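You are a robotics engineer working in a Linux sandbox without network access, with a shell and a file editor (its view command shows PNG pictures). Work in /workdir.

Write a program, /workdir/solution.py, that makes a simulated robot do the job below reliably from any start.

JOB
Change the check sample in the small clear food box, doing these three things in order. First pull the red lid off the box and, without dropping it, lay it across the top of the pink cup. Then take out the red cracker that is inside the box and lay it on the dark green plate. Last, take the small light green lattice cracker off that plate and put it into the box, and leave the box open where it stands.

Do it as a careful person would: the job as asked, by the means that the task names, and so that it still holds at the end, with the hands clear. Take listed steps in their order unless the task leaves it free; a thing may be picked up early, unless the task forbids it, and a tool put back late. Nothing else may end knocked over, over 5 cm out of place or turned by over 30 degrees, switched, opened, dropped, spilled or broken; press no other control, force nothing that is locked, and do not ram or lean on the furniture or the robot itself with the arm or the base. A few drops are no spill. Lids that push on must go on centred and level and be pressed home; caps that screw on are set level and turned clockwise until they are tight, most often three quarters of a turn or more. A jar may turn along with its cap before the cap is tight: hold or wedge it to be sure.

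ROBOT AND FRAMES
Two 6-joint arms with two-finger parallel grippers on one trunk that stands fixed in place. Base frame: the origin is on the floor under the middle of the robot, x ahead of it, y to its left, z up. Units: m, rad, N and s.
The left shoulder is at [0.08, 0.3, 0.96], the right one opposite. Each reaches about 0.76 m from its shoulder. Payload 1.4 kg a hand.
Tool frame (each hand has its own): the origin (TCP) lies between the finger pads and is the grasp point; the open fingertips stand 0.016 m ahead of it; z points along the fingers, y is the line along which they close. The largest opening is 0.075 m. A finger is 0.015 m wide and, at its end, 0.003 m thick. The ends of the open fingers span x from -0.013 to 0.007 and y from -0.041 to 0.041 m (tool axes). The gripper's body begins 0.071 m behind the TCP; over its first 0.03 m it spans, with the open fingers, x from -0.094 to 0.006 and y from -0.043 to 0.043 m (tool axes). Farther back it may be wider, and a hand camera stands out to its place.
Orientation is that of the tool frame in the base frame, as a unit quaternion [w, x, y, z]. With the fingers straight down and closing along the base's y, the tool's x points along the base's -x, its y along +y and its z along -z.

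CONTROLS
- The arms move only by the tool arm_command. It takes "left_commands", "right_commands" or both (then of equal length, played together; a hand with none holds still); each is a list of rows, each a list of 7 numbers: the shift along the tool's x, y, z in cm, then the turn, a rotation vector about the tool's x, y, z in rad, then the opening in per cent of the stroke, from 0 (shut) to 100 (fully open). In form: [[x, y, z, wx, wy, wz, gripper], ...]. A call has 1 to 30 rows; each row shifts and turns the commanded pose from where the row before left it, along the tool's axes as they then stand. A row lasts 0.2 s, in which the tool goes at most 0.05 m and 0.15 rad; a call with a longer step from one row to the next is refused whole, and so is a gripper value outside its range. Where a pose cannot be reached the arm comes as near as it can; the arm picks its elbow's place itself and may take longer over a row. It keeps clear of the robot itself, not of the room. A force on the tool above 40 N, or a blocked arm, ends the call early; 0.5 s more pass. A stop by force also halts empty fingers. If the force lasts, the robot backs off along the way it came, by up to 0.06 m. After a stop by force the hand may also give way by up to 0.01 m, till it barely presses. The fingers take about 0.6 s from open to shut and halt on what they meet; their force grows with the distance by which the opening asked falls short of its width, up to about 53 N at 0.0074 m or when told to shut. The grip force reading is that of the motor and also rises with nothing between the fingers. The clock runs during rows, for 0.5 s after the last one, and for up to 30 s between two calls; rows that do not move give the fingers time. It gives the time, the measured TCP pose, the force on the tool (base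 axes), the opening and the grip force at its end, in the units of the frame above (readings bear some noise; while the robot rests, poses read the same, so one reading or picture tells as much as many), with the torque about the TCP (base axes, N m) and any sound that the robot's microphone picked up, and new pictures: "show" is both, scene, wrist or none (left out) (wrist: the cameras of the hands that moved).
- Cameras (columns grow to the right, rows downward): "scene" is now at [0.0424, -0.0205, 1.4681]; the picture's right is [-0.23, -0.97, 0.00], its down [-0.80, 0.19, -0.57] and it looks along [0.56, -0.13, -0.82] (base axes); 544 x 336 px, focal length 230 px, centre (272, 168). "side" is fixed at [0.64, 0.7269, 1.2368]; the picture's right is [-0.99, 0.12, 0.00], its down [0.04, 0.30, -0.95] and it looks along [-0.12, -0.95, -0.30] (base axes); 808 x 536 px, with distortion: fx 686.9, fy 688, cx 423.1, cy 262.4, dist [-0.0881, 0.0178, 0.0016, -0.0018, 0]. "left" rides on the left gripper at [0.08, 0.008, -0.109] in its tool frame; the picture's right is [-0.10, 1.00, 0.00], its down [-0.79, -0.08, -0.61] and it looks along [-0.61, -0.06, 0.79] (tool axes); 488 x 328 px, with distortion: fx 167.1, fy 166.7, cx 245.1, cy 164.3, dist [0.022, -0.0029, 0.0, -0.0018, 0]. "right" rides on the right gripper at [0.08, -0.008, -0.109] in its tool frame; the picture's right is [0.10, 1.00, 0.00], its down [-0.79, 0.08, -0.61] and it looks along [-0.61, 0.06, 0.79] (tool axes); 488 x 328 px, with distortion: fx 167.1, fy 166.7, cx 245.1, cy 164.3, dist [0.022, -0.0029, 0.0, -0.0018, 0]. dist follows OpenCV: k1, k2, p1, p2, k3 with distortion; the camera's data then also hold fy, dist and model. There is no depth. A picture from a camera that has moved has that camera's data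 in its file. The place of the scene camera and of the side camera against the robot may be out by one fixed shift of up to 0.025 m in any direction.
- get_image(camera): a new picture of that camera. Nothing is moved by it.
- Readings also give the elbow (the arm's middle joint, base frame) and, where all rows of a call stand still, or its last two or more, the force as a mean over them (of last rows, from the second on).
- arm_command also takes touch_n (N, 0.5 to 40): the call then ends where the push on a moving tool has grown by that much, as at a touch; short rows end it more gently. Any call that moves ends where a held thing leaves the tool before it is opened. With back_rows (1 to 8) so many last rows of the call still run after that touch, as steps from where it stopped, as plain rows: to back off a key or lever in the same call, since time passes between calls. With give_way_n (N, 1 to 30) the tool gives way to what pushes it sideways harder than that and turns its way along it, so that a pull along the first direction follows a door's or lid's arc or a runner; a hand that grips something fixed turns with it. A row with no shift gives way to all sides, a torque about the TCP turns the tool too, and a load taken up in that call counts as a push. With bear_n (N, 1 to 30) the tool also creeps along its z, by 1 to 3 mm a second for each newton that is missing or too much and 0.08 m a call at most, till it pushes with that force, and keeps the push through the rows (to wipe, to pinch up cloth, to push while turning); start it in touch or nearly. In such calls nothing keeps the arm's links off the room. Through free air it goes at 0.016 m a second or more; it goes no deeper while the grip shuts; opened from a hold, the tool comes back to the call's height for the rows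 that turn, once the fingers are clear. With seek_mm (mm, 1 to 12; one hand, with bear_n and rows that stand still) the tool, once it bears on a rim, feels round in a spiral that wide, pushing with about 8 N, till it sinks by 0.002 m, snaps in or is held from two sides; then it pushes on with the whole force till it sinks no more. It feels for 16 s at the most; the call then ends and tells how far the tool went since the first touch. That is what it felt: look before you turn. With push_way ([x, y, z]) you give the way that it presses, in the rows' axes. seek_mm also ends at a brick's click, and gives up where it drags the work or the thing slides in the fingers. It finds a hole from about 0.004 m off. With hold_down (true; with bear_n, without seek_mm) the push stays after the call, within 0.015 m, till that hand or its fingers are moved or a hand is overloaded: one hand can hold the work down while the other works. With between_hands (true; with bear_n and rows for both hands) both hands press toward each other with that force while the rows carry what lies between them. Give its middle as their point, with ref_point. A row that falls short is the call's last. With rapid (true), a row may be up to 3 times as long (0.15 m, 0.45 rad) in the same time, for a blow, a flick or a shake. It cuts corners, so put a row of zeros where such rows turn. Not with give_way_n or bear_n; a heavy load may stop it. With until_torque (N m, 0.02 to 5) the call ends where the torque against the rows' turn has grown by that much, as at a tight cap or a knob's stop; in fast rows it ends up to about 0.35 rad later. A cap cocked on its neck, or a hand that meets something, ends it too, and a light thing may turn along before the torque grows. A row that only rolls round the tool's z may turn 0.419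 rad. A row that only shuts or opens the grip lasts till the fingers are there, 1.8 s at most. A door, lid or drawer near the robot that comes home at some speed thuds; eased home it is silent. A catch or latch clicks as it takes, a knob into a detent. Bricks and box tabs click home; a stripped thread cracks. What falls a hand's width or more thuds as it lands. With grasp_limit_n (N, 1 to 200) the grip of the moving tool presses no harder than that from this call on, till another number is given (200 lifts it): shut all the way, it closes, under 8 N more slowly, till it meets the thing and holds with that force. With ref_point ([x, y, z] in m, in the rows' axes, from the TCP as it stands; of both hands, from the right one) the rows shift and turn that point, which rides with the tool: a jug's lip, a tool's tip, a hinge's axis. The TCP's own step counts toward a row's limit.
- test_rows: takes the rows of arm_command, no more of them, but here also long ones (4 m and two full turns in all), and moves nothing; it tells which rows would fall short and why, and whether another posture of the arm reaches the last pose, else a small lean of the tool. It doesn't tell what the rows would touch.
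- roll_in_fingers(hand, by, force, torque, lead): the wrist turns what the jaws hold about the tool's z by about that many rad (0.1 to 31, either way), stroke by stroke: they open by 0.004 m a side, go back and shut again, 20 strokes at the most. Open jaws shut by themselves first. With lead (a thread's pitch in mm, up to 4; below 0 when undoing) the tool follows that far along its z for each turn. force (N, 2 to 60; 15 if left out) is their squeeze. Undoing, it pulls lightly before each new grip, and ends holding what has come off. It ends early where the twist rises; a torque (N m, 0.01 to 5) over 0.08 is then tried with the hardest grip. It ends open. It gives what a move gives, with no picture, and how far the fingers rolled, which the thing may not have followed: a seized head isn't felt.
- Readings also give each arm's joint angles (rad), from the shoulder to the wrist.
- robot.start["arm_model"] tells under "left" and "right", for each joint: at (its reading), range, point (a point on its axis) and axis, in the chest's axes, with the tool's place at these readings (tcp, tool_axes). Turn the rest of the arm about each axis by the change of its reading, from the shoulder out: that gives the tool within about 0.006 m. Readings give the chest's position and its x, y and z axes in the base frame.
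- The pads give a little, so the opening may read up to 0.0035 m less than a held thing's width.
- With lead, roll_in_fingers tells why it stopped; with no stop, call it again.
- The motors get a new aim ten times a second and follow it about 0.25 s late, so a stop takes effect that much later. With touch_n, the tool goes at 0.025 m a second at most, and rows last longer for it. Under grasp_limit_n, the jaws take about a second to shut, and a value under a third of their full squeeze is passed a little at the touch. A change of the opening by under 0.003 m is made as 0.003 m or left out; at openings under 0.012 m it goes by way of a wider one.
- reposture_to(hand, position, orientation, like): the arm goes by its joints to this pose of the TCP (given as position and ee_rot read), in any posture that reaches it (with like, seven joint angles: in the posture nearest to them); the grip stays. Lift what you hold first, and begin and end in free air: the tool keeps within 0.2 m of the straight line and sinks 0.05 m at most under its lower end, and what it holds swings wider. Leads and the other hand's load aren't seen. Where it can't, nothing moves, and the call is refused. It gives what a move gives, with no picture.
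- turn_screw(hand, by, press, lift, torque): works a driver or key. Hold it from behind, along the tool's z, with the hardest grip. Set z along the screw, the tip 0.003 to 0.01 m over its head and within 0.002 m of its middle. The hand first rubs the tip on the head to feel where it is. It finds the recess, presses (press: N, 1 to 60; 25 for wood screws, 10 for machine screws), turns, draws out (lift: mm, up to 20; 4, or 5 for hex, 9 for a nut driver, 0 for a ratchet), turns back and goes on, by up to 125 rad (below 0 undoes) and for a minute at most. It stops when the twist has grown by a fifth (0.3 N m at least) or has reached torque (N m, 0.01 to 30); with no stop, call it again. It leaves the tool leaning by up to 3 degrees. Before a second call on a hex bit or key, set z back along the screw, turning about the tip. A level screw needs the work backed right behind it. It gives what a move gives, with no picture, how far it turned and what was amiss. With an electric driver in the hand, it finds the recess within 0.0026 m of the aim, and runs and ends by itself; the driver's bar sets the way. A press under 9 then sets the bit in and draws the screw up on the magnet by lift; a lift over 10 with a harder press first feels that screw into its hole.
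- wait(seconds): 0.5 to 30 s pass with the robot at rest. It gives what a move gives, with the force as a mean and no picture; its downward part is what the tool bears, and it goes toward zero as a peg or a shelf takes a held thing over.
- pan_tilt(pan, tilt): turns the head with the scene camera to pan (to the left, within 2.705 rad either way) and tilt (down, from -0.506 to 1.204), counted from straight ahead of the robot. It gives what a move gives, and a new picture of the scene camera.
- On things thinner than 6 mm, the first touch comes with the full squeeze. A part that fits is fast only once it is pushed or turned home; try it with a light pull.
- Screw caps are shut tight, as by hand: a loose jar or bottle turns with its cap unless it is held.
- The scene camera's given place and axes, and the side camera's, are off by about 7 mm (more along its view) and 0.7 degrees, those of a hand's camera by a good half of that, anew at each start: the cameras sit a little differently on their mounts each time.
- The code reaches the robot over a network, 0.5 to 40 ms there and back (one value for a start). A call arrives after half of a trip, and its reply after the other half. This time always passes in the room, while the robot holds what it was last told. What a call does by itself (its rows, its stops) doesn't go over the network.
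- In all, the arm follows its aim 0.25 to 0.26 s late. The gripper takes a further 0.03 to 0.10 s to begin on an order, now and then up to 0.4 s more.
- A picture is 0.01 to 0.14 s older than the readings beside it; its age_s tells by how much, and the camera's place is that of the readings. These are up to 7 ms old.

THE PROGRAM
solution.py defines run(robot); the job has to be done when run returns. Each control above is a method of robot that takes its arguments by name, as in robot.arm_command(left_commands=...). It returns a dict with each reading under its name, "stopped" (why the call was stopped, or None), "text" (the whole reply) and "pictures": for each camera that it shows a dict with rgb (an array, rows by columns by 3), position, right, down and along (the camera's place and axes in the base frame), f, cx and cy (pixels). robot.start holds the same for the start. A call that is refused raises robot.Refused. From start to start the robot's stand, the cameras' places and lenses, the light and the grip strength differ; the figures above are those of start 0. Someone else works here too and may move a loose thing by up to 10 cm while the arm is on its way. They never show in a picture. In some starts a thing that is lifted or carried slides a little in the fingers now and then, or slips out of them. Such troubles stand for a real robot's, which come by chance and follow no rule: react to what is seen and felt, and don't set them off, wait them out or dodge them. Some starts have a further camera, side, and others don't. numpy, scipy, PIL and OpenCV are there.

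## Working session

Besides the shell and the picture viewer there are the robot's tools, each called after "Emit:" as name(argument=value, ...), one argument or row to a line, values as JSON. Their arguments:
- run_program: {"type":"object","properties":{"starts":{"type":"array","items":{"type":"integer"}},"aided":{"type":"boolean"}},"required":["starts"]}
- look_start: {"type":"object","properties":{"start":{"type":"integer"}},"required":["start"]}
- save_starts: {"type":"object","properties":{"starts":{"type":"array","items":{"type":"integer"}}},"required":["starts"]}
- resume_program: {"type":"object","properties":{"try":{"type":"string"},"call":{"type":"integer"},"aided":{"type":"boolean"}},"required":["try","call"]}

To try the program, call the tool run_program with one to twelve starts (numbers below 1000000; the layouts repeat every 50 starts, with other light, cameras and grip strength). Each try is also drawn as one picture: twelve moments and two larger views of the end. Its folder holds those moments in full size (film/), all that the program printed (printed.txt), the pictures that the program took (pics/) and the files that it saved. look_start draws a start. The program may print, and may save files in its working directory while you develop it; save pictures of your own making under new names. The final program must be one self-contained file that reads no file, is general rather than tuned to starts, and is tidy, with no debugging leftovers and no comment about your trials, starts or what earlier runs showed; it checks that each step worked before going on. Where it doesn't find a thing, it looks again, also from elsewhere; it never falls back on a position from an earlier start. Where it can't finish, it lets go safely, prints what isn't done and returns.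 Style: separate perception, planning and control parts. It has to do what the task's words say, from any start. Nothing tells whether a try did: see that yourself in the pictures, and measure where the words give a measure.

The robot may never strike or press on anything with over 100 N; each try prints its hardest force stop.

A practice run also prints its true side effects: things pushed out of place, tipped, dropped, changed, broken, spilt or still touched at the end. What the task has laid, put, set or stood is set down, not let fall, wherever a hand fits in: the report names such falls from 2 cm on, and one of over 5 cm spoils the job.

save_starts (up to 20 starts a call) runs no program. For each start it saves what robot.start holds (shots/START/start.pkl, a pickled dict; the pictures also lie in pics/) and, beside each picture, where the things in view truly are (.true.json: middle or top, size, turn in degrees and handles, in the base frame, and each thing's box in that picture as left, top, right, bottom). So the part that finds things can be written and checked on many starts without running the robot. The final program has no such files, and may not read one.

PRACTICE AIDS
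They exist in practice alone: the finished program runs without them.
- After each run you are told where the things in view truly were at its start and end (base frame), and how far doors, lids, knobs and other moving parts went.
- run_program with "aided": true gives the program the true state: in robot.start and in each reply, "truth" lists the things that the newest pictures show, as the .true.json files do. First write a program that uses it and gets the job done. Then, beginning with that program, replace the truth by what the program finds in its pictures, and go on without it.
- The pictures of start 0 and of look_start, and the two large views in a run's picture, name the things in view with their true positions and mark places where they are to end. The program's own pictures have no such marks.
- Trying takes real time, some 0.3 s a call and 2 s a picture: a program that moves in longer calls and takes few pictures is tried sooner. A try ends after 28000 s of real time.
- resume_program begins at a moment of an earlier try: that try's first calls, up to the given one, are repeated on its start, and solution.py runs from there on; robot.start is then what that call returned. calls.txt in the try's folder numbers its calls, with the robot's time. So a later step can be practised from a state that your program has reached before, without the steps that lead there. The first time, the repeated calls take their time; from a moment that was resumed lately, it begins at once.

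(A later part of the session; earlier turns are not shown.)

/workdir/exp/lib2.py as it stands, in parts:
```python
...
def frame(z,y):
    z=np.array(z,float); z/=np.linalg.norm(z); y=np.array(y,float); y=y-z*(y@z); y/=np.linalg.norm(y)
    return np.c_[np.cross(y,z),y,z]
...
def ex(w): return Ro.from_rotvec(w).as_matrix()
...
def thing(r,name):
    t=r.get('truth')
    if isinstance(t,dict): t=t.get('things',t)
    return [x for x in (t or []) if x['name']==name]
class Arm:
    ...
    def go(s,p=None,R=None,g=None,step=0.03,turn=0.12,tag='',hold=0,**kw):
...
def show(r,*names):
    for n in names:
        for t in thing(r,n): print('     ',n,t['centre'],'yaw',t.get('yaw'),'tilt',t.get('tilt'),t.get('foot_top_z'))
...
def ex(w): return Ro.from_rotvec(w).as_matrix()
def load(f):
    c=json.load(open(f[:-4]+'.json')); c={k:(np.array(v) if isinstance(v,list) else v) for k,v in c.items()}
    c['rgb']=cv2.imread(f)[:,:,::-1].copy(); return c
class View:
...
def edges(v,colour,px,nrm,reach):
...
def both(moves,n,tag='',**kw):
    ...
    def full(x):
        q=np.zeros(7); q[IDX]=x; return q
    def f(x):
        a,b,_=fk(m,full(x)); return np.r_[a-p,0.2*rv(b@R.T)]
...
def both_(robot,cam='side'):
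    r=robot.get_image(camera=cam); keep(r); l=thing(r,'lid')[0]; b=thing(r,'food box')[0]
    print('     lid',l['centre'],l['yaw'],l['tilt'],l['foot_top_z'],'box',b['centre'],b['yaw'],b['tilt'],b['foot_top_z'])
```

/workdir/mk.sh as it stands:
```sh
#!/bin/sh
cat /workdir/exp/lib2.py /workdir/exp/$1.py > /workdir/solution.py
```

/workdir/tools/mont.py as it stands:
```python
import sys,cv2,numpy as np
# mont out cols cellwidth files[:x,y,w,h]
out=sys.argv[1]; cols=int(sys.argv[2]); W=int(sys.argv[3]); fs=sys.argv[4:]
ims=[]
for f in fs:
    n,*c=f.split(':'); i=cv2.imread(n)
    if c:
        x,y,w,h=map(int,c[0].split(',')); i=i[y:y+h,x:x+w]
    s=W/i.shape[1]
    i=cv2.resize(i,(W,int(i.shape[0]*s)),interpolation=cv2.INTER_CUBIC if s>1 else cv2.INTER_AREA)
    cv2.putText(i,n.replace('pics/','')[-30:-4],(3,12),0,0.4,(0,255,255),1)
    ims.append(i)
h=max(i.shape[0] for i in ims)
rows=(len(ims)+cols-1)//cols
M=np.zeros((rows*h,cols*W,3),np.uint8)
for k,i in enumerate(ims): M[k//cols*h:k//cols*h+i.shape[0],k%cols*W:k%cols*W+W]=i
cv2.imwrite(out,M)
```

View /workdir/view/a.png

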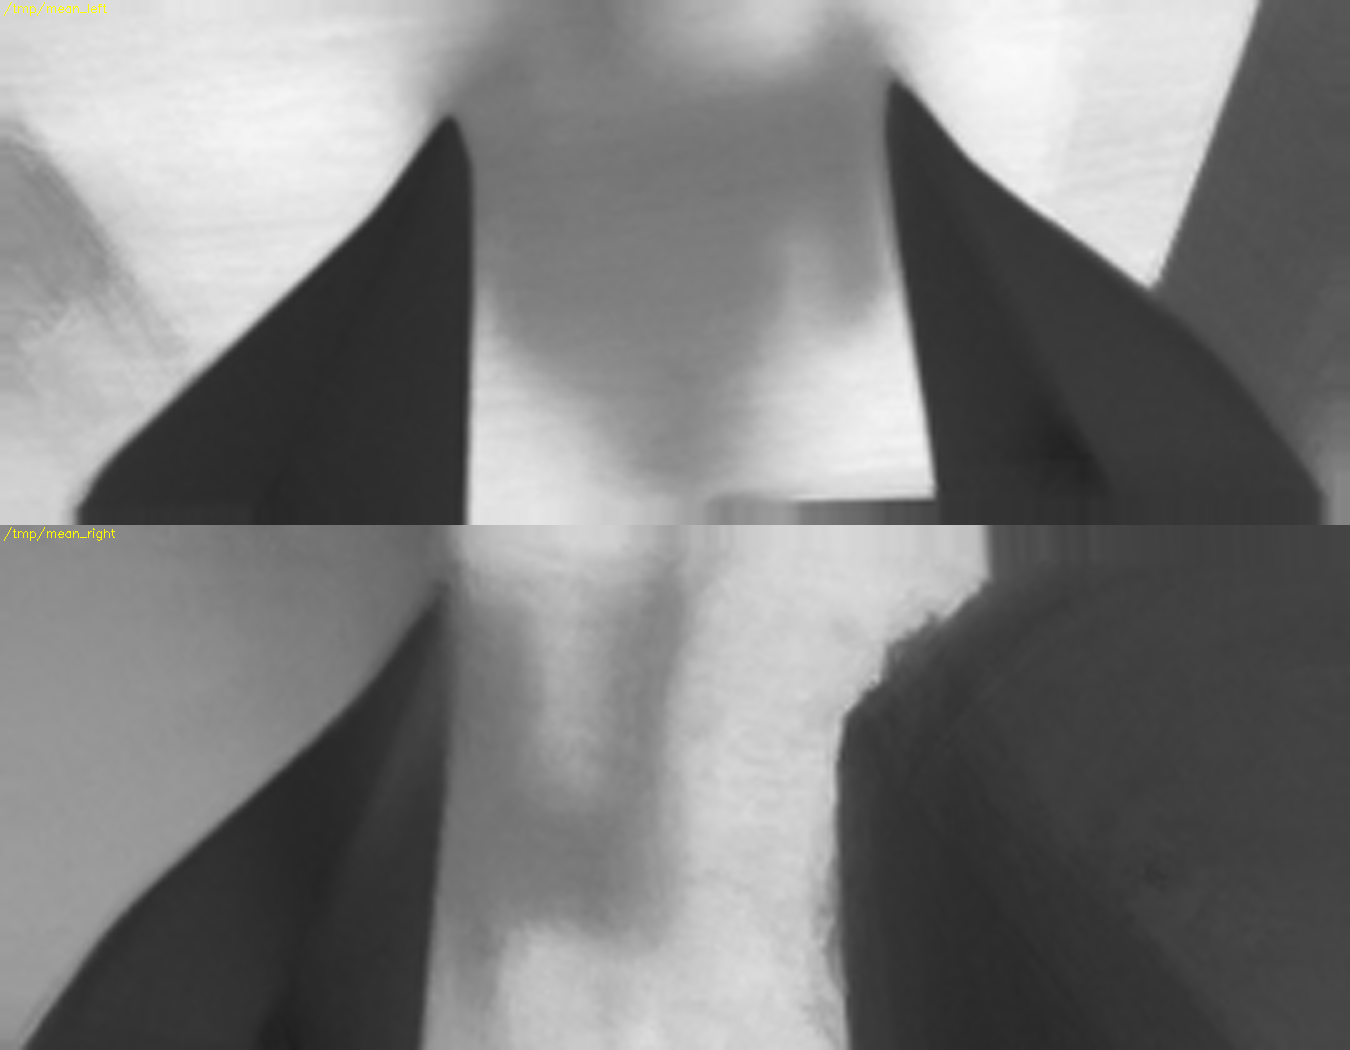

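```bash
cd /workdir && cat > /tmp/fing3.py <<'EOF'
import numpy as np,cv2
from scipy.spatial.transform import Rotation as Ro
np.set_printoptions(precision=1,suppress=True,linewidth=200)
t=np.array([.08009,.0079,-.1101]); A=Ro.from_rotvec(np.radians([-28.43,-31.37,91.77])).as_matrix()
K=np.array([[167.1,0,245.1-.5],[0,166.7,164.3-.5],[0,0,1]]); D=np.array([0.022,-0.0029,0,-0.0018,0])
def bp(pts,ax,val):
    px=(np.array(pts,float)+.5)/5-.5+[110,125]; n=cv2.undistortPoints(px[:,None],K,D)[:,0]; d=np.c_[n,np.ones(len(n))]@A.T
    return (t+d*((val-t[ax])/d[:,ax])[:,None])*1e3
print('A inner\n',bp([(466,515),(470,300),(472,185),(465,140),(456,119)],1,-.0375))
print('B inner\n',bp([(936,495),(905,300),(886,140),(886,100),(890,81)],1,.0375))
print('A outer\n',bp([(452,116),(440,124),(410,168),(372,215),(300,283),(200,373),(110,455),(78,510)],0,.0065))
print('B outer\n',bp([(894,79),(905,88),(940,130),(975,166),(1060,228),(1150,290),(1240,380),(1325,497)],0,.0065))
EOF
python3 /tmp/fing3.py; python3 tools/mont.py view/a.png 2 800 runs/032_start6/pics/$(ls runs/032_start6/pics | grep right.png | sed -n 2p) runs/032_start6/pics/$(ls runs/032_start6/pics | grep right.png | sed -n 4p) runs/036_start6/pics/139_right.png runs/032_start6/pics/$(ls runs/032_start6/pics | grep left.png | sed -n 1p); ls runs/032_start6/pics | grep png
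```

```text
A inner
 [[-39.2 -37.5 -34.8]
 [-19.  -37.5  -6.4]
 [ -6.9 -37.5  10.8]
 [  0.7 -37.5  14.1]
 [  5.9 -37.5  12.9]]
B inner
 [[-42.3  37.5 -34.1]
 [-26.2  37.5  -6.6]
 [ -7.4  37.5  15.1]
 [ -0.2  37.5  17.2]
 [  4.8  37.5  15.2]]
A outer
 [[  6.5 -38.1  13. ]
 [  6.5 -39.7  10.7]
 [  6.5 -41.7  -1.9]
 [  6.5 -44.4 -13.5]
 [  6.5 -50.3 -27.4]
 [  6.5 -57.1 -42.4]
 [  6.5 -62.1 -53.6]
 [  6.5 -61.7 -60.3]]
B outer
 [[  6.5  37.6  13. ]
 [  6.5  38.8   9.8]
 [  6.5  41.2  -3.2]
 [  6.5  43.7 -13. ]
 [  6.5  50.4 -27.5]
 [  6.5  56.3 -39.5]
 [  6.5  59.3 -53. ]
 [  6.5  59.7 -66.5]]
000_left.png
000_right.png
000_scene.png
000_side.png
003_left.png
007_right.png
016_right.png
025_left.png
026_right.png
029_left.png
031_right.png
035_right.png
036_right.png
037_side.png
```

View /workdir/view/a.png

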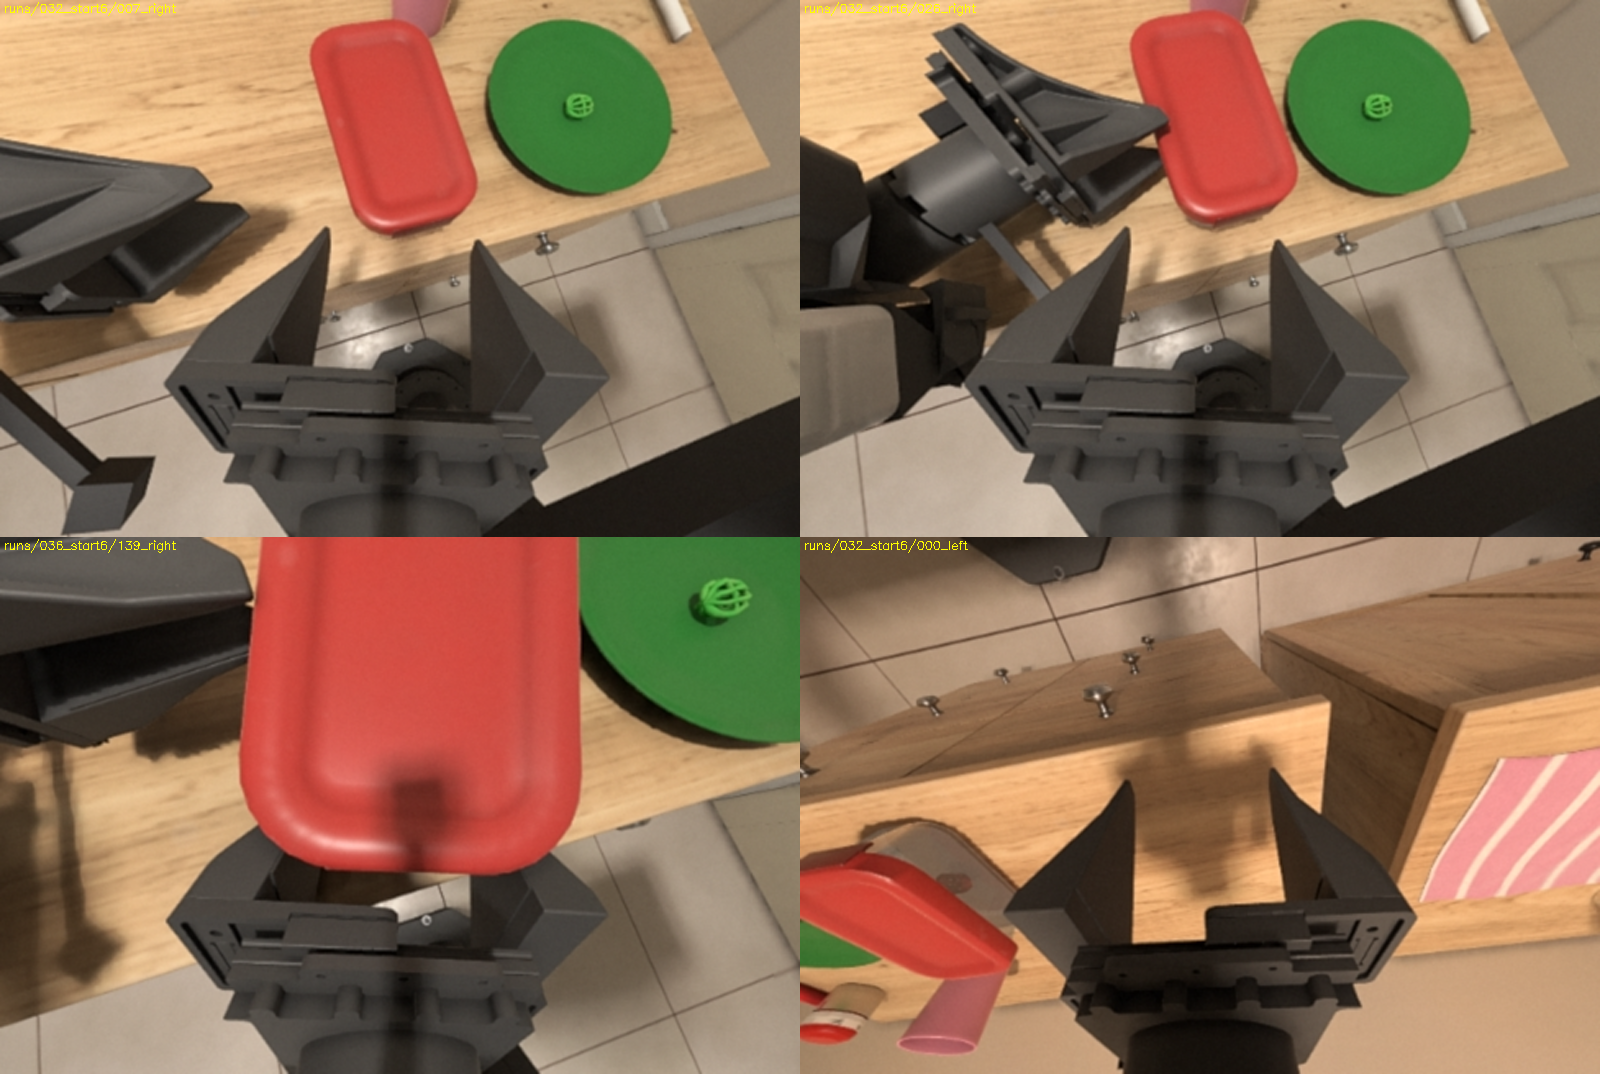

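```bash
cd /workdir && cut -c1-200 runs/034_start6/printed.txt | head -40; sed -n '78,104p' runs/034_start6/calls.txt | cut -c1-100
```

```text
[1] right  t=51.8 cmd [0.4328 0.0578 0.8399] got [0.4331 0.0579 0.84  ] d(mm) [0.3 0.1 0.1] rot [ 0.1 -0.   0.1] F [-2.8  3.1  1.9] w 0.074 gf 54.2 stop None
     lid [0.493, 0.034, 0.876] -18.0 2 tips [-38.1  36.8   2.6] [-39.4 -37.2   3.3] yaw -1.5 tilt 40.8 res 0.20 n 140
     lid [0.493, 0.034, 0.876] -18.0 2 [0.864, 0.888]
[4] left  t=53.0 cmd [0.4923 0.101  0.8694] got [0.4931 0.101  0.8774] F [-2.  -1.4 -0.2] w 0.0155 gf 55.8 stop None
[4] right  t=53.0 cmd [0.4328 0.0578 0.8319] got [0.4339 0.0583 0.8396] F [-3.4  1.6  4.7] w 0.074 gf 55.0 stop None
     lid [0.493, 0.034, 0.876] -18.0 2 tips [-38.1  36.8   2.6] [-39.4 -37.1   3.2] yaw -1.5 tilt 40.9 res 0.20 n 142
[ 0.066  1.164  0.     1.655 -1.508  0.126  1.876] [ 1.072  0.963  0.     1.408  0.543  2.477 -1.824]
[6] left V=4 t=54.5 cmd [0.5    0.1025 0.8833] got [0.495  0.103  0.8758] F [-0.4 -0.2 -8.3] w 0.0155 gf 56.6 stop None
[6] right V=4 t=54.5 cmd [0.4189 0.0449 0.792 ] got [0.4337 0.0597 0.8333] F [-3.3  0.8  7.9] w 0.074 gf 54.6 stop None
     lid [0.494, 0.034, 0.873] -18.0 3 [0.861, 0.886]
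[8] left V=8 t=56.1 cmd [0.5072 0.1043 0.8977] got [0.4949 0.1034 0.8756] F [-3.1 -2.5 -6.8] w 0.0155 gf 56.3 stop None
[8] right V=8 t=56.1 cmd [0.4074 0.033  0.7666] got [0.433  0.06   0.8296] F [-4.  -3.9 10.9] w 0.074 gf 54.3 stop None
     lid [0.493, 0.035, 0.873] -18.0 4 [0.859, 0.887]
[10] left V=12 t=57.6 cmd [0.5137 0.1062 0.9126] got [0.4958 0.1033 0.878 ] F [  1.8  -1.3 -14. ] w 0.0155 gf 57.0 stop None
[10] right V=12 t=57.6 cmd [0.3943 0.0195 0.7428] got [0.4328 0.0601 0.8262] F [-0.5  2.7 15.2] w 0.074 gf 54.5 stop None
   ! heard: pop
     lid [0.493, 0.034, 0.874] -18.0 3 [0.861, 0.888]
[12] left V=15 t=59.1 cmd [0.5182 0.1078 0.924 ] got [0.4959 0.1033 0.8789] F [  3.4  -0.2 -17.3] w 0.0156 gf 56.4 stop None
[12] right V=15 t=59.1 cmd [0.3836 0.0084 0.7262] got [0.432  0.0599 0.8242] F [-2.4 -0.2 19. ] w 0.074 gf 54.2 stop None
     lid [0.493, 0.034, 0.874] -18.0 3 [0.861, 0.888]
[14] left V=18 t=60.6 cmd [0.5224 0.1095 0.9356] got [0.4958 0.1035 0.8801] F [  4.9   0.  -20.5] w 0.0156 gf 57.0 stop None
[14] right V=18 t=60.6 cmd [ 0.3722 -0.0033  0.7107] got [0.4309 0.0592 0.8222] F [-1.1  0.3 21.4] w 0.0739 gf 53.8 stop None
     lid [0.492, 0.034, 0.875] -18.0 4 [0.86, 0.889]
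[16] left V=21 t=62.6 cmd [0.5261 0.1113 0.9474] got [0.4924 0.1017 0.8765] F [ 0.2 -0.4 -0.9] w 0.0155 gf 56.6 stop stopped in row 5 (right hand): the arm was blocked (hand on something outside); the
[16] right V=21 t=62.6 cmd [ 0.36   -0.0156  0.6965] got [0.4339 0.0596 0.832 ] F [-0.3  1.2  2.6] w 0.0739 gf 54.3 stop stopped in row 5 (right hand): the arm was blocked (hand on something outside);
   ! stopped in row 5 (right hand): the arm was blocked (hand on something outside); the commanded pose is now the measured one
     lid [0.489, 0.033, 0.874] -19.0 6 [0.856, 0.892]
     lid [0.489, 0.033, 0.874] -19.0 6 [0.856, 0.892]
78 50.4 s get_image
79 50.5 s get_image
80 50.5 s get_image
81 51.8 s arm_command
82 51.8 s get_image
83 51.9 s get_image
84 53.0 s arm_command
85 53.0 s get_image
86 54.5 s arm_command
87 54.5 s get_image
88 56.1 s arm_command
89 56.1 s get_image
90 57.6 s arm_command
91 57.6 s get_image
92 59.1 s arm_command
93 59.1 s get_image
94 60.6 s arm_command
95 60.6 s get_image
96 62.6 s arm_command
97 62.6 s get_image
98 62.6 s get_image
```

```bash
cd /workdir && cat > exp/e34.py <<'EOF'
def run(robot):
    L=Arm(robot,'left'); Rr=Arm(robot,'right'); L.g=0; Rr.g=0
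    Rr.dp=np.array([5.2,-8.3,-14.9])*1e-3
    up=np.array([0,0,0.025]); Y=ex([0,0,np.radians(-19)]); n=Y[:,1]
    both([(L,L.cp+up,L.cR,0),(Rr,Rr.cp+up,Rr.cR,0)],4); both_(robot)
    r=robot.get_image(camera='right'); c=np.array(thing(r,'lid')[0]['centre'])
    piv=c+0.047*n-[0,0,0.008]-Rr.dp
    pl,Rl,pr,Rq=L.cp.copy(),L.cR.copy(),Rr.cp.copy(),Rr.cR.copy()
    for a in (4,7,10,13):
        Q=ex(Y[:,0]*np.radians(a))
        r=both([(L,pl+0.010*n+[0,0,0.004],Rl,0),(Rr,piv+Q@(pr-piv),Q@Rq,0)],3,tag=f'a={a}'); both_(robot,'right'); print(Rr.q)
    both_(robot)
    L.go(pl+0.02*n+[0,0,0.01],step=0.005); both_(robot,'right')
    L.go(pl+0.025*n+[0,0,0.03],step=0.005); both_(robot,'right'); both_(robot)
    r=robot.get_image(camera='side'); show(r,'cracker')
EOF
./mk.sh e34
```

```text
(no output)
```

Emit:
resume_program(
  try="034_start6",
  call=98,
  aided=true,
)

```text
start 6: the program ran to its end; ended at 71 s after 18 calls; force stops 0; side effects: food box was pushed out of place; food box is still touched; food box/cap is still touched; cracker does not stay where it was left; picture: runs/038_start6/film.png
truly, at the start (base frame, m): food box middle [0.5, 0.03, 0.83], turned 0.0 degrees; cracker middle [0.5, 0.03, 0.812], turned -90.0 degrees; side plate middle [0.51, -0.18, 0.81], turned -90.0 degrees; cracker middle [0.51, -0.18, 0.814], turned -90.0 degrees; marker pen middle [0.63, -0.351, 0.808], turned -90.0 degrees; lid middle [0.5, 0.03, 0.859], turned 0.0 degrees; marker cap middle [0.682, -0.351, 0.809], turned -90.0 degrees; top right chest drawer middle [0.554, -0.194, 0.644], slid to 0.0 (shut 0.0, open 0.343); top left chest drawer middle [0.554, 0.194, 0.644], slid to 0.0 (shut 0.0, open 0.343); dial middle [0.71, -0.3,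 0.848], turned to 0.0 degrees (shut 0.0, open 355.0); kitchen timer middle [0.71, -0.3, 0.817], turned -90.0 degrees; plastic cup middle [0.66, -0.05, 0.85], turned -90.0 degrees; tumbler middle [0.78, 0.33, 0.846], turned -90.0 degrees; dish cloth middle [0.582, 0.638, 0.801], its own corners [[0.478, 0.747, 0.801], [0.472, 0.54, 0.801], [0.681, 0.533, 0.801], [0.686, 0.74, 0.802]], 100% lying open
truly, at the end (base frame, m): food box middle [0.494, 0.044, 0.845], turned -18.0 degrees; cracker middle [0.495, 0.045, 0.827], turned -108.0 degrees; side plate middle [0.51, -0.18, 0.81], turned -90.0 degrees; cracker middle [0.51, -0.18, 0.814], turned -90.0 degrees; lid middle [0.501, 0.056, 0.925], turned -18.0 degrees; plastic cup middle [0.66, -0.05, 0.85], turned -90.0 degrees; top left chest drawer middle [0.554, 0.194, 0.644], slid to 0.0 (shut 0.0, open 0.343); top right chest drawer middle [0.554, -0.194, 0.644], slid to 0.0 (shut 0.0, open 0.343); tumbler middle [0.78, 0.33, 0.846], turned -90.0 degrees; middle left chest drawer middle [0.554, 0.194, 0.419], slid to 0.0 (shut 0.0, open 0.343)
truly, parts that move: top right chest drawer slides from 0 (shut) to 343 (open) mm: 0 at the start, 0 to 0 on the way, 0 at the end; top left chest drawer slides from 0 (shut) to 343 (open) mm: 0 at the start, 0 to 0 on the way, 0 at the end; dial turns from 0 (shut) to 355 (open) degrees: 0 at the start, 0 to 0 on the way, 0 at the end; middle left chest drawer slides from 0 (shut) to 343 (open) mm: 0 at the start, 0 to 0 on the way, 0 at the end
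, 0.903] box [0.492, 0.033, 0.857] -18.0 5 [0.82, 0.895]
[3] left a=4 t=65.1 cmd [0.4958 0.1114 0.9054] got [0.4935 0.1084 0.8955] F [ 1.5 -1.  -5.7] w 0.0155 gf 56.7 stop None
[3] right a=4 t=65.1 cmd [0.4347 0.0624 0.8539] got [0.4359 0.0666 0.8484] F [ 2.4  7.  -0.9] w 0.0739 gf 54.0 stop None
     lid [0.492, 0.039, 0.892] -18.0 4 [0.877, 0.907] box [0.495, 0.04, 0.858] -18.0 7 [0.818, 0.899]
[ 1.07   0.923  0.     1.428  0.487  2.426 -1.815]
[5] left a=7 t=66.2 cmd [0.4958 0.1114 0.9054] got [0.4935 0.1087 0.8957] F [-0.7 -1.1 -3.4] w 0.0155 gf 57.0 stop None
[5] right a=7 t=66.2 cmd [0.4355 0.0645 0.8516] got [0.4364 0.0687 0.8471] F [1.5 4.  0.2] w 0.0739 gf 53.8 stop None
     lid [0.492, 0.039, 0.893] -18.0 4 [0.878, 0.907] box [0.495, 0.041, 0.857] -18.0 9 [0.814, 0.9]
[ 1.07   0.916  0.     1.459  0.421  2.421 -1.812]
[7] left a=10 t=67.3 cmd [0.4958 0.1114 0.9054] got [0.4938 0.109  0.8956] F [-0.6 -1.4 -3.7] w 0.0155 gf 56.3 stop None
[7] right a=10 t=67.3 cmd [0.4362 0.0667 0.8495] got [0.437  0.071  0.8454] F [ 1.4  5.2 -0.2] w 0.0739 gf 54.0 stop None
     lid [0.492, 0.04, 0.893] -18.0 4 [0.879, 0.907] box [0.495, 0.043, 0.855] -18.0 11 [0.81, 0.9]
[ 1.07   0.908  0.     1.489  0.353  2.409 -1.806]
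[9] left a=13 t=68.5 cmd [0.4958 0.1114 0.9054] got [0.4937 0.1093 0.8956] F [-0.7 -0.3 -3.5] w 0.0155 gf 56.8 stop None
[9] right a=13 t=68.5 cmd [0.437  0.0691 0.8475] got [0.4369 0.0732 0.8436] F [1.7 4.6 0.6] w 0.0739 gf 54.7 stop None
     lid [0.492, 0.04, 0.893] -18.0 4 [0.879, 0.907] box [0.495, 0.043, 0.853] -19.0 14 [0.806, 0.899]
[ 1.07   0.902  0.     1.513  0.29   2.398 -1.785]
     lid [0.492, 0.04, 0.893] -18.0 4 [0.879, 0.907] box [0.495, 0.043, 0.853] -19.0 14 [0.806, 0.899]
[12] left  t=69.6 cmd [0.499  0.1208 0.9114] got [0.4988 0.1207 0.9054] d(mm) [-0.2 -0.1 -6. ] rot [-0.2  2.4  0.5] F [ 0.  -0.6 -2.1] w 0.0155 gf 57.0 stop None
     lid [0.497, 0.052, 0.903] -18.0 4 [0.889, 0.917] box [0.494, 0.044, 0.845] -18.0 13 [0.801, 0.889]
[14] left  t=71.1 cmd [0.5006 0.1255 0.9314] got [0.5025 0.125  0.9266] d(mm) [ 1.9 -0.5 -4.8] rot [-0.4  1.7  0.9] F [ 0.8 -0.7 -2.7] w 0.0155 gf 56.4 stop None
     lid [0.501, 0.056, 0.925] -18.0 4 [0.91, 0.94] box [0.494, 0.044, 0.845] -18.0 13 [0.801, 0.889]
     lid [0.501, 0.056, 0.925] -18.0 4 [0.91, 0.94] box [0.494, 0.044, 0.845] -18.0 13 [0.801, 0.889]
      cracker [0.495, 0.045, 0.827] yaw -108.0 tilt 13 [0.815, 0.84]
      cracker [0.51, -0.18, 0.814] yaw -90.0 tilt 0 [0.806, 0.823]
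```

```bash
mkdir -p /workdir/src && cd /workdir && cat > src/a_geometry.py <<'EOF'
"""Change the check sample in the clear food box.

The box is too light to stay down when its lid is pulled, and only its very bottom is narrow
enough for the jaws. So the left hand lifts it a little by the edge of the lid, the right hand
takes it by the bottom, and the two pull. The left hand lays the lid on the cup; the right hand
sets the box back and exchanges the crackers.

Parts: geometry, shapes, perception, planning, control, and the steps of the job.
Lengths are in metres; angles are in degrees unless they belong to joints or rotation vectors.
"""
import cv2
import numpy as np
from scipy.ndimage import map_coordinates
from scipy.optimize import least_squares
from scipy.spatial.transform import Rotation


class Trouble(Exception):
    """A step of the job could not be done."""


# ------------------------------------------------------------------------------------ geometry

X, Y, UP = np.eye(3)


def rotation(vector):
    return Rotation.from_rotvec(vector).as_matrix()


def rotation_vector(matrix):
    return Rotation.from_matrix(matrix).as_rotvec()


def about(axis, degrees):
    return rotation(np.asarray(axis) * np.radians(degrees))


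def length(vector):
    return float(np.linalg.norm(vector))


class Pose:
    """A place p and axes R. pose @ other chains poses or carries points out of the pose's frame."""

    def __init__(self, p=(0, 0, 0), R=np.eye(3)):
        self.p, self.R = np.array(p, float), np.array(R, float)

    def __matmul__(self, other):
        if isinstance(other, Pose):
            return Pose(self @ other.p, self.R @ other.R)
        return np.asarray(other, float) @ self.R.T + self.p

    def inverse(self):
        return Pose(-self.R.T @ self.p, self.R.T)

    def shifted(self, shift):
        return Pose(self.p + shift, self.R)

    def turned(self, turn, pivot=None):
        pivot = self.p if pivot is None else pivot
        return Pose(pivot + turn @ (self.p - pivot), turn @ self.R)

    def nudged(self, step, pivot=None):
        """Turned by the rotation vector step[3:] about the pivot, then shifted by step[:3]."""
        return self.turned(rotation(step[3:]), pivot).shifted(step[:3])

    def step_to(self, other):
        return np.r_[other.p - self.p, rotation_vector(other.R @ self.R.T)]

    @property
    def yaw(self):
        return float(np.degrees(np.arctan2(self.R[1, 0], self.R[0, 0])))

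    @property
    def lean(self):
        return float(np.degrees(np.arccos(min(1.0, self.R[2, 2]))))


def upright(place, yaw=0.0):
    return Pose(place, about(UP, yaw))


def tool_axes(heading, dip, roll=0.0):
    """Fingers toward the heading and dipped below level; at roll 0 the camera is underneath."""
    level = np.array([-UP, Y, X]).T
    return about(UP, heading) @ about(Y, dip) @ about(X, roll) @ level


# -------------------------------------------------------------------------------------- shapes

LID_HALF_WIDTH = 0.049
LID_MIDDLE = 0.0595        # height of the lid's rim over the bottom of the shut box
PLATE_RADIUS = 0.1
CUP_RADIUS, CUP_HEIGHT = 0.0363, 0.1
STROKE = 0.075
FINGERTIP = np.array([0.0065, 0, 0.016])   # between the fingers' ends, on the camera's side


def ring(radius, z, count=32):
    angle = np.arange(count) * 2 * np.pi / count
    return np.c_[radius * np.cos(angle), radius * np.sin(angle), np.full(count, z)]


def rounded(half_length, half_width, radius, z):
    points = []
    for quarter, (sx, sy) in enumerate([(1, 1), (-1, 1), (-1, -1), (1, -1)]):
        for angle in (quarter + np.arange(4) / 3) * np.pi / 2:
            points.append([sx * (half_length - radius) + radius * np.cos(angle),
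                           sy * (half_width - radius) + radius * np.sin(angle), z])
    return np.array(points)


def block(xs, ys, zs):
    return np.array([[x, y, z] for x in xs for y in ys for z in zs])


class Thing:
    """A coloured solid made of convex parts. Its covers hide its outline but add none."""

    def __init__(self, name, colour, parts, covers=(), round_=True):
        self.name, self.colour, self.round = name, colour, round_
        self.parts, self.covers = parts, list(covers)
        self.pose = None


def make_lid():
    """The lid, with its origin where the middle of the shut box's bottom is."""
    body = np.vstack([rounded(0.0825, 0.0485, 0.025, 0.0515), rounded(0.0825, 0.0485, 0.025, 0.0665),
                      rounded(0.0815, 0.0475, 0.024, 0.0675)])
    flaps = [block((side * 0.082, side * 0.0845), (-0.027, 0.027), (0.0415, 0.0645))
             for side in (1, -1)]
    return Thing("red lid", "red", [body] + flaps, round_=False)


def make_cup():
    return Thing("pink cup", "pink", [np.vstack([ring(CUP_RADIUS, CUP_HEIGHT), ring(0.028, 0.002)])])


def make_plate():
    return Thing("green plate", "green", [np.vstack([ring(PLATE_RADIUS, 0.02, 48), ring(0.05, 0)])])


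FINGER_CUTS = [(0.0140, -0.006, 0.0015), (0.0110, -0.008, 0.0025), (-0.013, -0.027, 0.0058),
               (-0.060, -0.080, 0.028)]    # z along the finger, x of its sloped edge, thickness


def make_fingers(opening):
    def piece(cuts, side):
        return np.vstack([block((FINGERTIP[0], x), (side * opening / 2, side * (opening / 2 + t)), (z,))
                          for z, x, t in cuts])
    return Thing("fingers", "black", [piece(FINGER_CUTS[:3], side) for side in (-1, 1)],
                 covers=[piece(FINGER_CUTS[2:], side) for side in (-1, 1)])


EOF
cat > src/b_perception.py <<'EOF'
# ---------------------------------------------------------------------------------- perception

def leeway(xy=0.0, z=0.0, lean=0.0, yaw=0.0):
    """How far a pose is expected to be off, as spreads of its six parts."""
    return np.r_[xy, xy, z, np.radians([lean, lean, yaw])]


FIXED = leeway()


class View:
    """A picture, the pose of its camera, and for each colour how much a pixel speaks for it."""

    def __init__(self, picture):
        u, _, v = np.linalg.svd(np.c_[picture["right"], picture["down"], picture["along"]])
        self.pose = Pose(picture["position"], u @ v)
        self.focal = np.array([picture["f"], picture.get("fy", picture["f"])])
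        self.centre = np.array([picture["cx"], picture["cy"]]) - 0.5
        self.distortion = np.array(picture.get("dist", np.zeros(5)), float)
        self.rgb = picture["rgb"].astype(np.float32)
        self.smooth = cv2.GaussianBlur(self.rgb, (0, 0), 0.7) + 4
        warm = np.log(self.smooth[..., 0] / self.smooth[..., 1])
        blue = np.log(self.smooth[..., 2] / self.smooth[..., 1])
        value = self.smooth.max(2)
        tint = warm + 0.8 * blue     # alike for wood, walls and greys, whatever the light
        plain = (abs(tint) < 0.3) & (value > 40) & (value < 240)
        self.tint = tint - (np.median(tint[plain]) if plain.any() else 0)
        depth = warm - 1.8 * blue
        self.evidence = {"red": (self.tint > 0.5) & (depth > 0.85),
                         "pink": (self.tint > 0.28) & (depth < 0.8),
                         "green": self.tint < -0.55,
                         "black": -1.8 * np.log(value)}
        self.evidence = {k: v.astype(np.float32) for k, v in self.evidence.items()}

    def project(self, points):
        """Pixels of points that are given in the camera's frame."""
        depth = np.maximum(points[..., 2], 1e-3)
        x, y = points[..., 0] / depth, points[..., 1] / depth
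        k1, k2, p1, p2, _ = self.distortion
        r2 = np.minimum(x * x + y * y, 5)
        bend = 1 + k1 * r2 + k2 * r2 * r2
        return np.stack([x * bend + 2 * p1 * x * y + p2 * (r2 + 2 * x * x),
                         y * bend + 2 * p2 * x * y + p1 * (r2 + 2 * y * y)], -1) * self.focal + self.centre

    def on_level(self, pixels, height):
        """Where the rays through the pixels meet a level plane."""
        flat = (np.asarray(pixels, float).reshape(-1, 1, 2) - self.centre) / self.focal
        flat = cv2.undistortPoints(flat, np.eye(3), self.distortion)[:, 0]
        rays = np.c_[flat, np.ones(len(flat))] @ self.pose.R.T
        return self.pose.p + rays * ((height - self.pose.p[2]) / np.minimum(rays[:, 2:], -1e-3))

    def shows(self, pixels):
        return np.all((pixels > 1) & (pixels < np.array(self.rgb.shape[1::-1]) - 2), -1)

    def blobs(self, mask, least):
        """The pixels of each connected patch of a mask, largest first."""
        count, labels, stats, _ = cv2.connectedComponentsWithStats(mask.astype(np.uint8))
        order = sorted(range(1, count), key=lambda k: -stats[k, cv2.CC_STAT_AREA])
        return [np.argwhere(labels == k)[:, ::-1] for k in order if stats[k, cv2.CC_STAT_AREA] >= least]


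def sample(image, pixels):
    return map_coordinates(image, [pixels[..., 1], pixels[..., 0]], order=1, mode="nearest")


def outline(view, camera, thing, pose, spacing=2.5):
    """Points of a thing (in its own frame) on its silhouette, their pixels and outward normals."""
    seen_from = camera.inverse() @ pose
    solids = thing.parts + thing.covers
    flat = lambda points: 100 * points[:, :2] / np.maximum(points[:, 2:], 1e-3)
    corners = [flat(seen_from @ solid).astype(np.float32) for solid in solids]
    hulls = [cv2.convexHull(c, returnPoints=False).ravel() for c in corners]
    points, ways = [np.zeros((0, 3))], [np.zeros((0, 3))]
    for k, part in enumerate(thing.parts):
        loop = part[np.r_[hulls[k], hulls[k][0]]]
        if (seen_from @ loop)[:, 2].min() < 0.015:
            continue
        run = np.r_[0, np.cumsum(np.linalg.norm(np.diff(view.project(seen_from @ loop), axis=0), axis=1))]
        at = np.arange(0.5, run[-1], max(spacing, run[-1] / 200))
        edge = np.searchsorted(run, at) - 1
        way = loop[edge + 1] - loop[edge]
        here = loop[edge] + way * ((at - run[edge]) / np.diff(run)[edge])[:, None]
        bare = [all(cv2.pointPolygonTest(corners[m][hulls[m]], tuple(spot), True) < -0.5
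                    for m in range(len(solids)) if m != k) for spot in flat(seen_from @ here).tolist()]
        points.append(here[bare])
        ways.append(way[bare])
    points, ways = np.vstack(points), np.vstack(ways)
    pixels = view.project(seen_from @ points)
    along = view.project(seen_from @ (points + 1e-3 * ways)) - pixels
    along /= np.linalg.norm(along, axis=1, keepdims=True) + 1e-12
    return points, pixels, np.c_[along[:, 1], -along[:, 0]]


def find_edges(view, colour, pixels, normals, reach):
    """How far along each normal the colour ends; NaN where it doesn't, or where a hand hides it."""
    offsets = np.arange(-reach - 3, reach + 3.1, 0.5)
    lines = pixels[:, None] + offsets[:, None] * normals[:, None]
    evidence, shown = sample(view.evidence[colour], lines), view.shows(lines)
    fall = np.zeros_like(evidence)
    for k in (1, 2, 3):
        fall[:, 6:-6] += (evidence[:, 6 - k:-6 - k] - evidence[:, 6 + k:k - 6]) / 3
    edge = (fall > 0.55) & (fall >= np.roll(fall, 1, 1)) & (fall >= np.roll(fall, -1, 1))
    edge &= np.roll(shown, 5, 1) & np.roll(shown, -5, 1)
    nearest = np.clip(np.where(edge, abs(offsets), np.inf).argmin(1), 6, len(offsets) - 7)
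    across = lines[np.arange(len(lines))[:, None], nearest[:, None] + np.arange(-5, 6)]
    rgb = np.stack([sample(view.rgb[..., k], across) for k in range(3)], -1)
    inside, outside = rgb[:, :2].mean(1), rgb[:, -2:].mean(1)
    contrast = inside - outside
    share = np.einsum("nsc,nc->ns", rgb - outside[:, None], contrast) / ((contrast ** 2).sum(1)[:, None] + 1e-6)
    found = edge.any(1)
    if colour != "black":
        found &= (outside.max(1) > 62) | (np.ptp(outside, axis=1) > 22)
    return np.where(found, offsets[nearest] - 2.75 + 0.5 * np.clip(share, 0, 1).sum(1), np.nan)


def search(view, thing, pose, radius, step, yaws=(0,), axes=(X, Y)):
    """The pose on a grid round the given one at which the outline parts the colour best.

    Returns it with the share of the outline that does.
    """
    ticks = np.arange(-round(radius / step), round(radius / step) + 1) * step
    shifts = np.array([a * axes[0] + b * axes[1] for a in ticks for b in ticks])
    best = (pose, 0.0)
    for yaw in yaws:
        turned = pose.turned(about(UP, yaw))
        points, _, normals = outline(view, view.pose, thing, turned)
        if len(points) < 8:
            continue
        every = max(1, len(points) // 60)
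        points, normals = points[::every], normals[::every]
        seen = view.pose.inverse() @ (turned @ points + shifts[:, None])
        pixels = view.project(seen)
        margin = (1.5 + 0.7 * step * view.focal[0] / np.maximum(seen[..., 2:], 0.03)) * normals
        evidence = view.evidence[thing.colour]
        fall = sample(evidence, pixels - margin) - sample(evidence, pixels + margin)
        score = (np.clip(fall, 0, 1) * view.shows(pixels)).mean(1)
        rank = score - 0.02 * np.linalg.norm(shifts, axis=1) / radius - 1e-4 * abs(yaw)
        if rank.max() > best[1]:
            best = (turned.shifted(shifts[rank.argmax()]), float(rank.max()))
    return best


class Guess:
    """A thing in a fit: its expected pose, its leeway, and afterwards how well it was seen."""

    def __init__(self, thing, leeway_, start=None):
        self.thing, self.leeway = thing, leeway_
        self.expected = thing.pose
        self.pose = thing.pose if start is None else start
        self.support = 0.0


def fit(view, guesses, camera_leeway=FIXED, pivot=None, reaches=(12, 6, 3, 2)):
    """Moves the camera and the things till their outlines lie on the picture's edges.

    Returns the camera's correction, as a step about the pivot.
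    """
    spread = np.concatenate([camera_leeway] + [g.leeway for g in guesses])
    free = np.flatnonzero(spread)
    steps = np.concatenate([np.zeros(6)] + [g.expected.step_to(g.pose) for g in guesses])

    def poses(steps):
        return view.pose.nudged(steps[:6], pivot), [g.expected.nudged(s) for g, s in
                                                    zip(guesses, steps[6:].reshape(-1, 6))]

    def misfits(steps):
        camera, placed = poses(steps)
        return [((view.project(camera.inverse() @ pose @ points) - pixels) * normals).sum(1)
                for pose, (points, pixels, normals, _) in zip(placed, marks)]

    for reach in reaches:
        camera, placed = poses(steps)
        marks = []
        for guess, pose in zip(guesses, placed):
            points, pixels, normals = outline(view, camera, guess.thing, pose)
            offsets = find_edges(view, guess.thing.colour, pixels, normals, reach)
            found = np.isfinite(offsets)
            marks.append((points[found], (pixels + offsets[:, None] * normals)[found], normals[found],
                          max(1, len(points))))
        for _ in range(4):
            misfit = np.concatenate(misfits(steps))
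            slopes = np.stack([np.concatenate(misfits(steps + 1e-5 * unit)) - misfit
                               for unit in np.eye(len(steps))[free]], 1) / 1e-5
            weighted = slopes.T / (1 + (misfit / max(0.5, reach / 4)) ** 2)
            strain = np.where(free < 6, 0, steps[free] / spread[free])
            prior = 2 / spread[free] ** 2 / (1 + (strain / 2) ** 2)
            steps[free] -= np.linalg.solve(weighted @ slopes + np.diag(prior),
                                           weighted @ misfit + prior * steps[free])
    for guess, pose, misfit, mark in zip(guesses, poses(steps)[1], misfits(steps), marks):
        guess.pose, guess.support = pose, float((abs(misfit) < 1.2).sum() / mark[3])
    view.pose = view.pose.nudged(steps[:6], pivot)
    return steps[:6]


def find_fingers(view, tool, opening, radius, axes):
    """The shift that puts a hand's fingers where the picture shows them, or None."""
    fingers = make_fingers(opening)
    fingers.pose = tool
    start, _ = search(view, fingers, tool, radius, 0.0015, axes=axes)
    guess = Guess(fingers, leeway(xy=radius, z=0.004), start)
    fit(view, [guess], reaches=(4, 3, 2))
    return guess.pose.p - tool.p if guess.support > 0.6 else None


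def survey(view, lid, cup, plate):
    """Finds the three things and the height of their table in a picture from the head."""
    patches = view.blobs(view.evidence["green"] > 0, 300)
    if not patches:
        return False
    below = view.pose.p[2] - 1
    rim = view.on_level(patches[0], below)[:, :2].astype(np.float32)
    table = view.pose.p[2] - PLATE_RADIUS / cv2.minEnclosingCircle(rim)[1] - 0.02
    guesses = []
    for thing in (plate, lid, cup):
        middle = thing.parts[0][:, 2].mean()
        best = (None, 0.0)
        for patch in view.blobs(view.evidence[thing.colour] > 0, 60)[:5]:
            place = view.on_level(patch.mean(0), table + middle)[0] - middle * UP
            if guesses and length(place - guesses[0].pose.p) > 0.5:
                continue
            found = search(view, thing, upright(place), 0.03, 0.006, (0,) if thing.round else range(-90, 90, 10))
            best = max(best, found, key=lambda f: f[1])
        if best[1] < 0.5:
            return False
        thing.pose = best[0]
        guesses.append(Guess(thing, leeway(xy=0.05, yaw=0 if thing.round else 20)))
    rise = fit(view, guesses, leeway(z=0.05), reaches=(6, 3, 2))[:3]
    for guess in guesses:
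        guess.thing.pose = guess.pose.shifted(-rise)
    return min(g.support for g in guesses) > 0.45


EOF
cat > /tmp/t1.py <<'EOF'
import pickle,time,sys
exec(open('/workdir/src/a_geometry.py').read()+open('/workdir/src/b_perception.py').read())
import json
np.set_printoptions(precision=1,suppress=True,linewidth=200)
def qR(q): return Rotation.from_quat([q[1],q[2],q[3],q[0]]).as_matrix()
E=[];F={'left':[],'right':[]}
for s in range(60):
    S=pickle.load(open(f'/workdir/shots/{s}/start.pkl','rb')); T={t['name']:t for t in json.load(open(f'/workdir/shots/{s}/pics/000_scene.true.json'))['things']}
    t0=time.time(); lid,cup,plate=make_lid(),make_cup(),make_plate()
    ok=survey(View(S['pictures']['scene']),lid,cup,plate); t1=time.time()
    if not ok: print(s,'FAIL')
    else:
        e=np.r_[[(th.pose.p-[*T[n]['centre'][:2],0.8])*1e3 for th,n in((lid,'lid'),(cup,'plastic cup'),(plate,'side plate'))]].ravel(); E.append(np.r_[e,lid.pose.yaw])
    for h in F:
        v=View(S['pictures'][h]); tool=Pose(S[h+'_position'],qR(S[h+'_ee_rot'])); v.pose=tool.inverse()@v.pose
        fg=make_fingers(S[h+'_width']); fg.pose=Pose(); st,sc=search(v,fg,fg.pose,0.012,0.0015,axes=v.pose.R.T[:2])
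        g=Guess(fg,leeway(xy=0.006,z=0.006),st); fit(v,[g],reaches=(4,3,2)); F[h].append(np.r_[g.pose.p*1e3,sc*100,g.support*100])
print(t1-t0,time.time()-t1)
E=np.array(E); print(E.mean(0),E.std(0),abs(E).max(0),sep='\n')
for h in F:
    a=np.array(F[h]); print(h,a.mean(0),a.std(0),a.min(0),a.max(0)); print(np.sort(a[:,4]))
EOF
python3 /tmp/t1.py
```

```text
0.09498047828674316 0.04079842567443848
[ 3.7  1.4  5.7  1.8  0.2  5.7  1.6 -0.4  5.7 -0.6]
[12.4 13.1  7.9 12.9 13.2  7.9 12.9 13.1  7.9  0.5]
[27.5 28.2 23.9 28.8 26.1 23.9 26.6 25.5 23.9  1.7]
left [ 0.1 -0.4  0.7 95.9 95.8] [3.4 2.6 3.9 8.4 1.6] [ -6.9  -6.1 -10.5  52.2  93. ] [  7.1   6.8  10.7  99.8 100. ]
[ 93.   93.   93.2  93.3  93.3  93.4  93.7  93.8  94.5  94.5  94.5  94.6  94.6  94.6  94.6  94.6  94.7  94.7  94.8  94.8  94.8  94.8  94.9  94.9  95.   95.1  95.1  96.2  96.3  96.3  96.3  96.4  96.4
  96.4  96.4  96.4  96.4  96.4  96.4  96.5  96.5  96.6  96.6  96.6  96.6  96.6  96.7  96.7  96.7  96.7  96.7  98.2  98.2  98.2  98.2  98.3  98.3  98.3 100.  100. ]
right [ 1.1  0.1  0.1 87.6 77.1] [ 3.8  2.5  3.6  8.9 10.6] [-7.5 -6.2 -6.3 50.6 45.8] [ 9.9  5.3  9.  99.8 98.2]
[45.8 54.2 59.6 61.7 62.1 62.5 65.  65.5 66.1 68.3 69.5 69.5 70.  71.4 71.4 71.7 71.9 72.1 72.1 72.7 73.  73.2 73.3 73.3 73.8 74.1 74.1 74.6 75.  75.9 76.7 76.8 76.8 77.2 78.  78.3 78.6 79.7 80.
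 81.  81.5 82.8 83.1 83.3 83.3 85.5 86.2 86.4 86.4 87.9 88.5 89.8 90.  91.2 91.7 94.8 94.9 95.  96.6 98.2]
```

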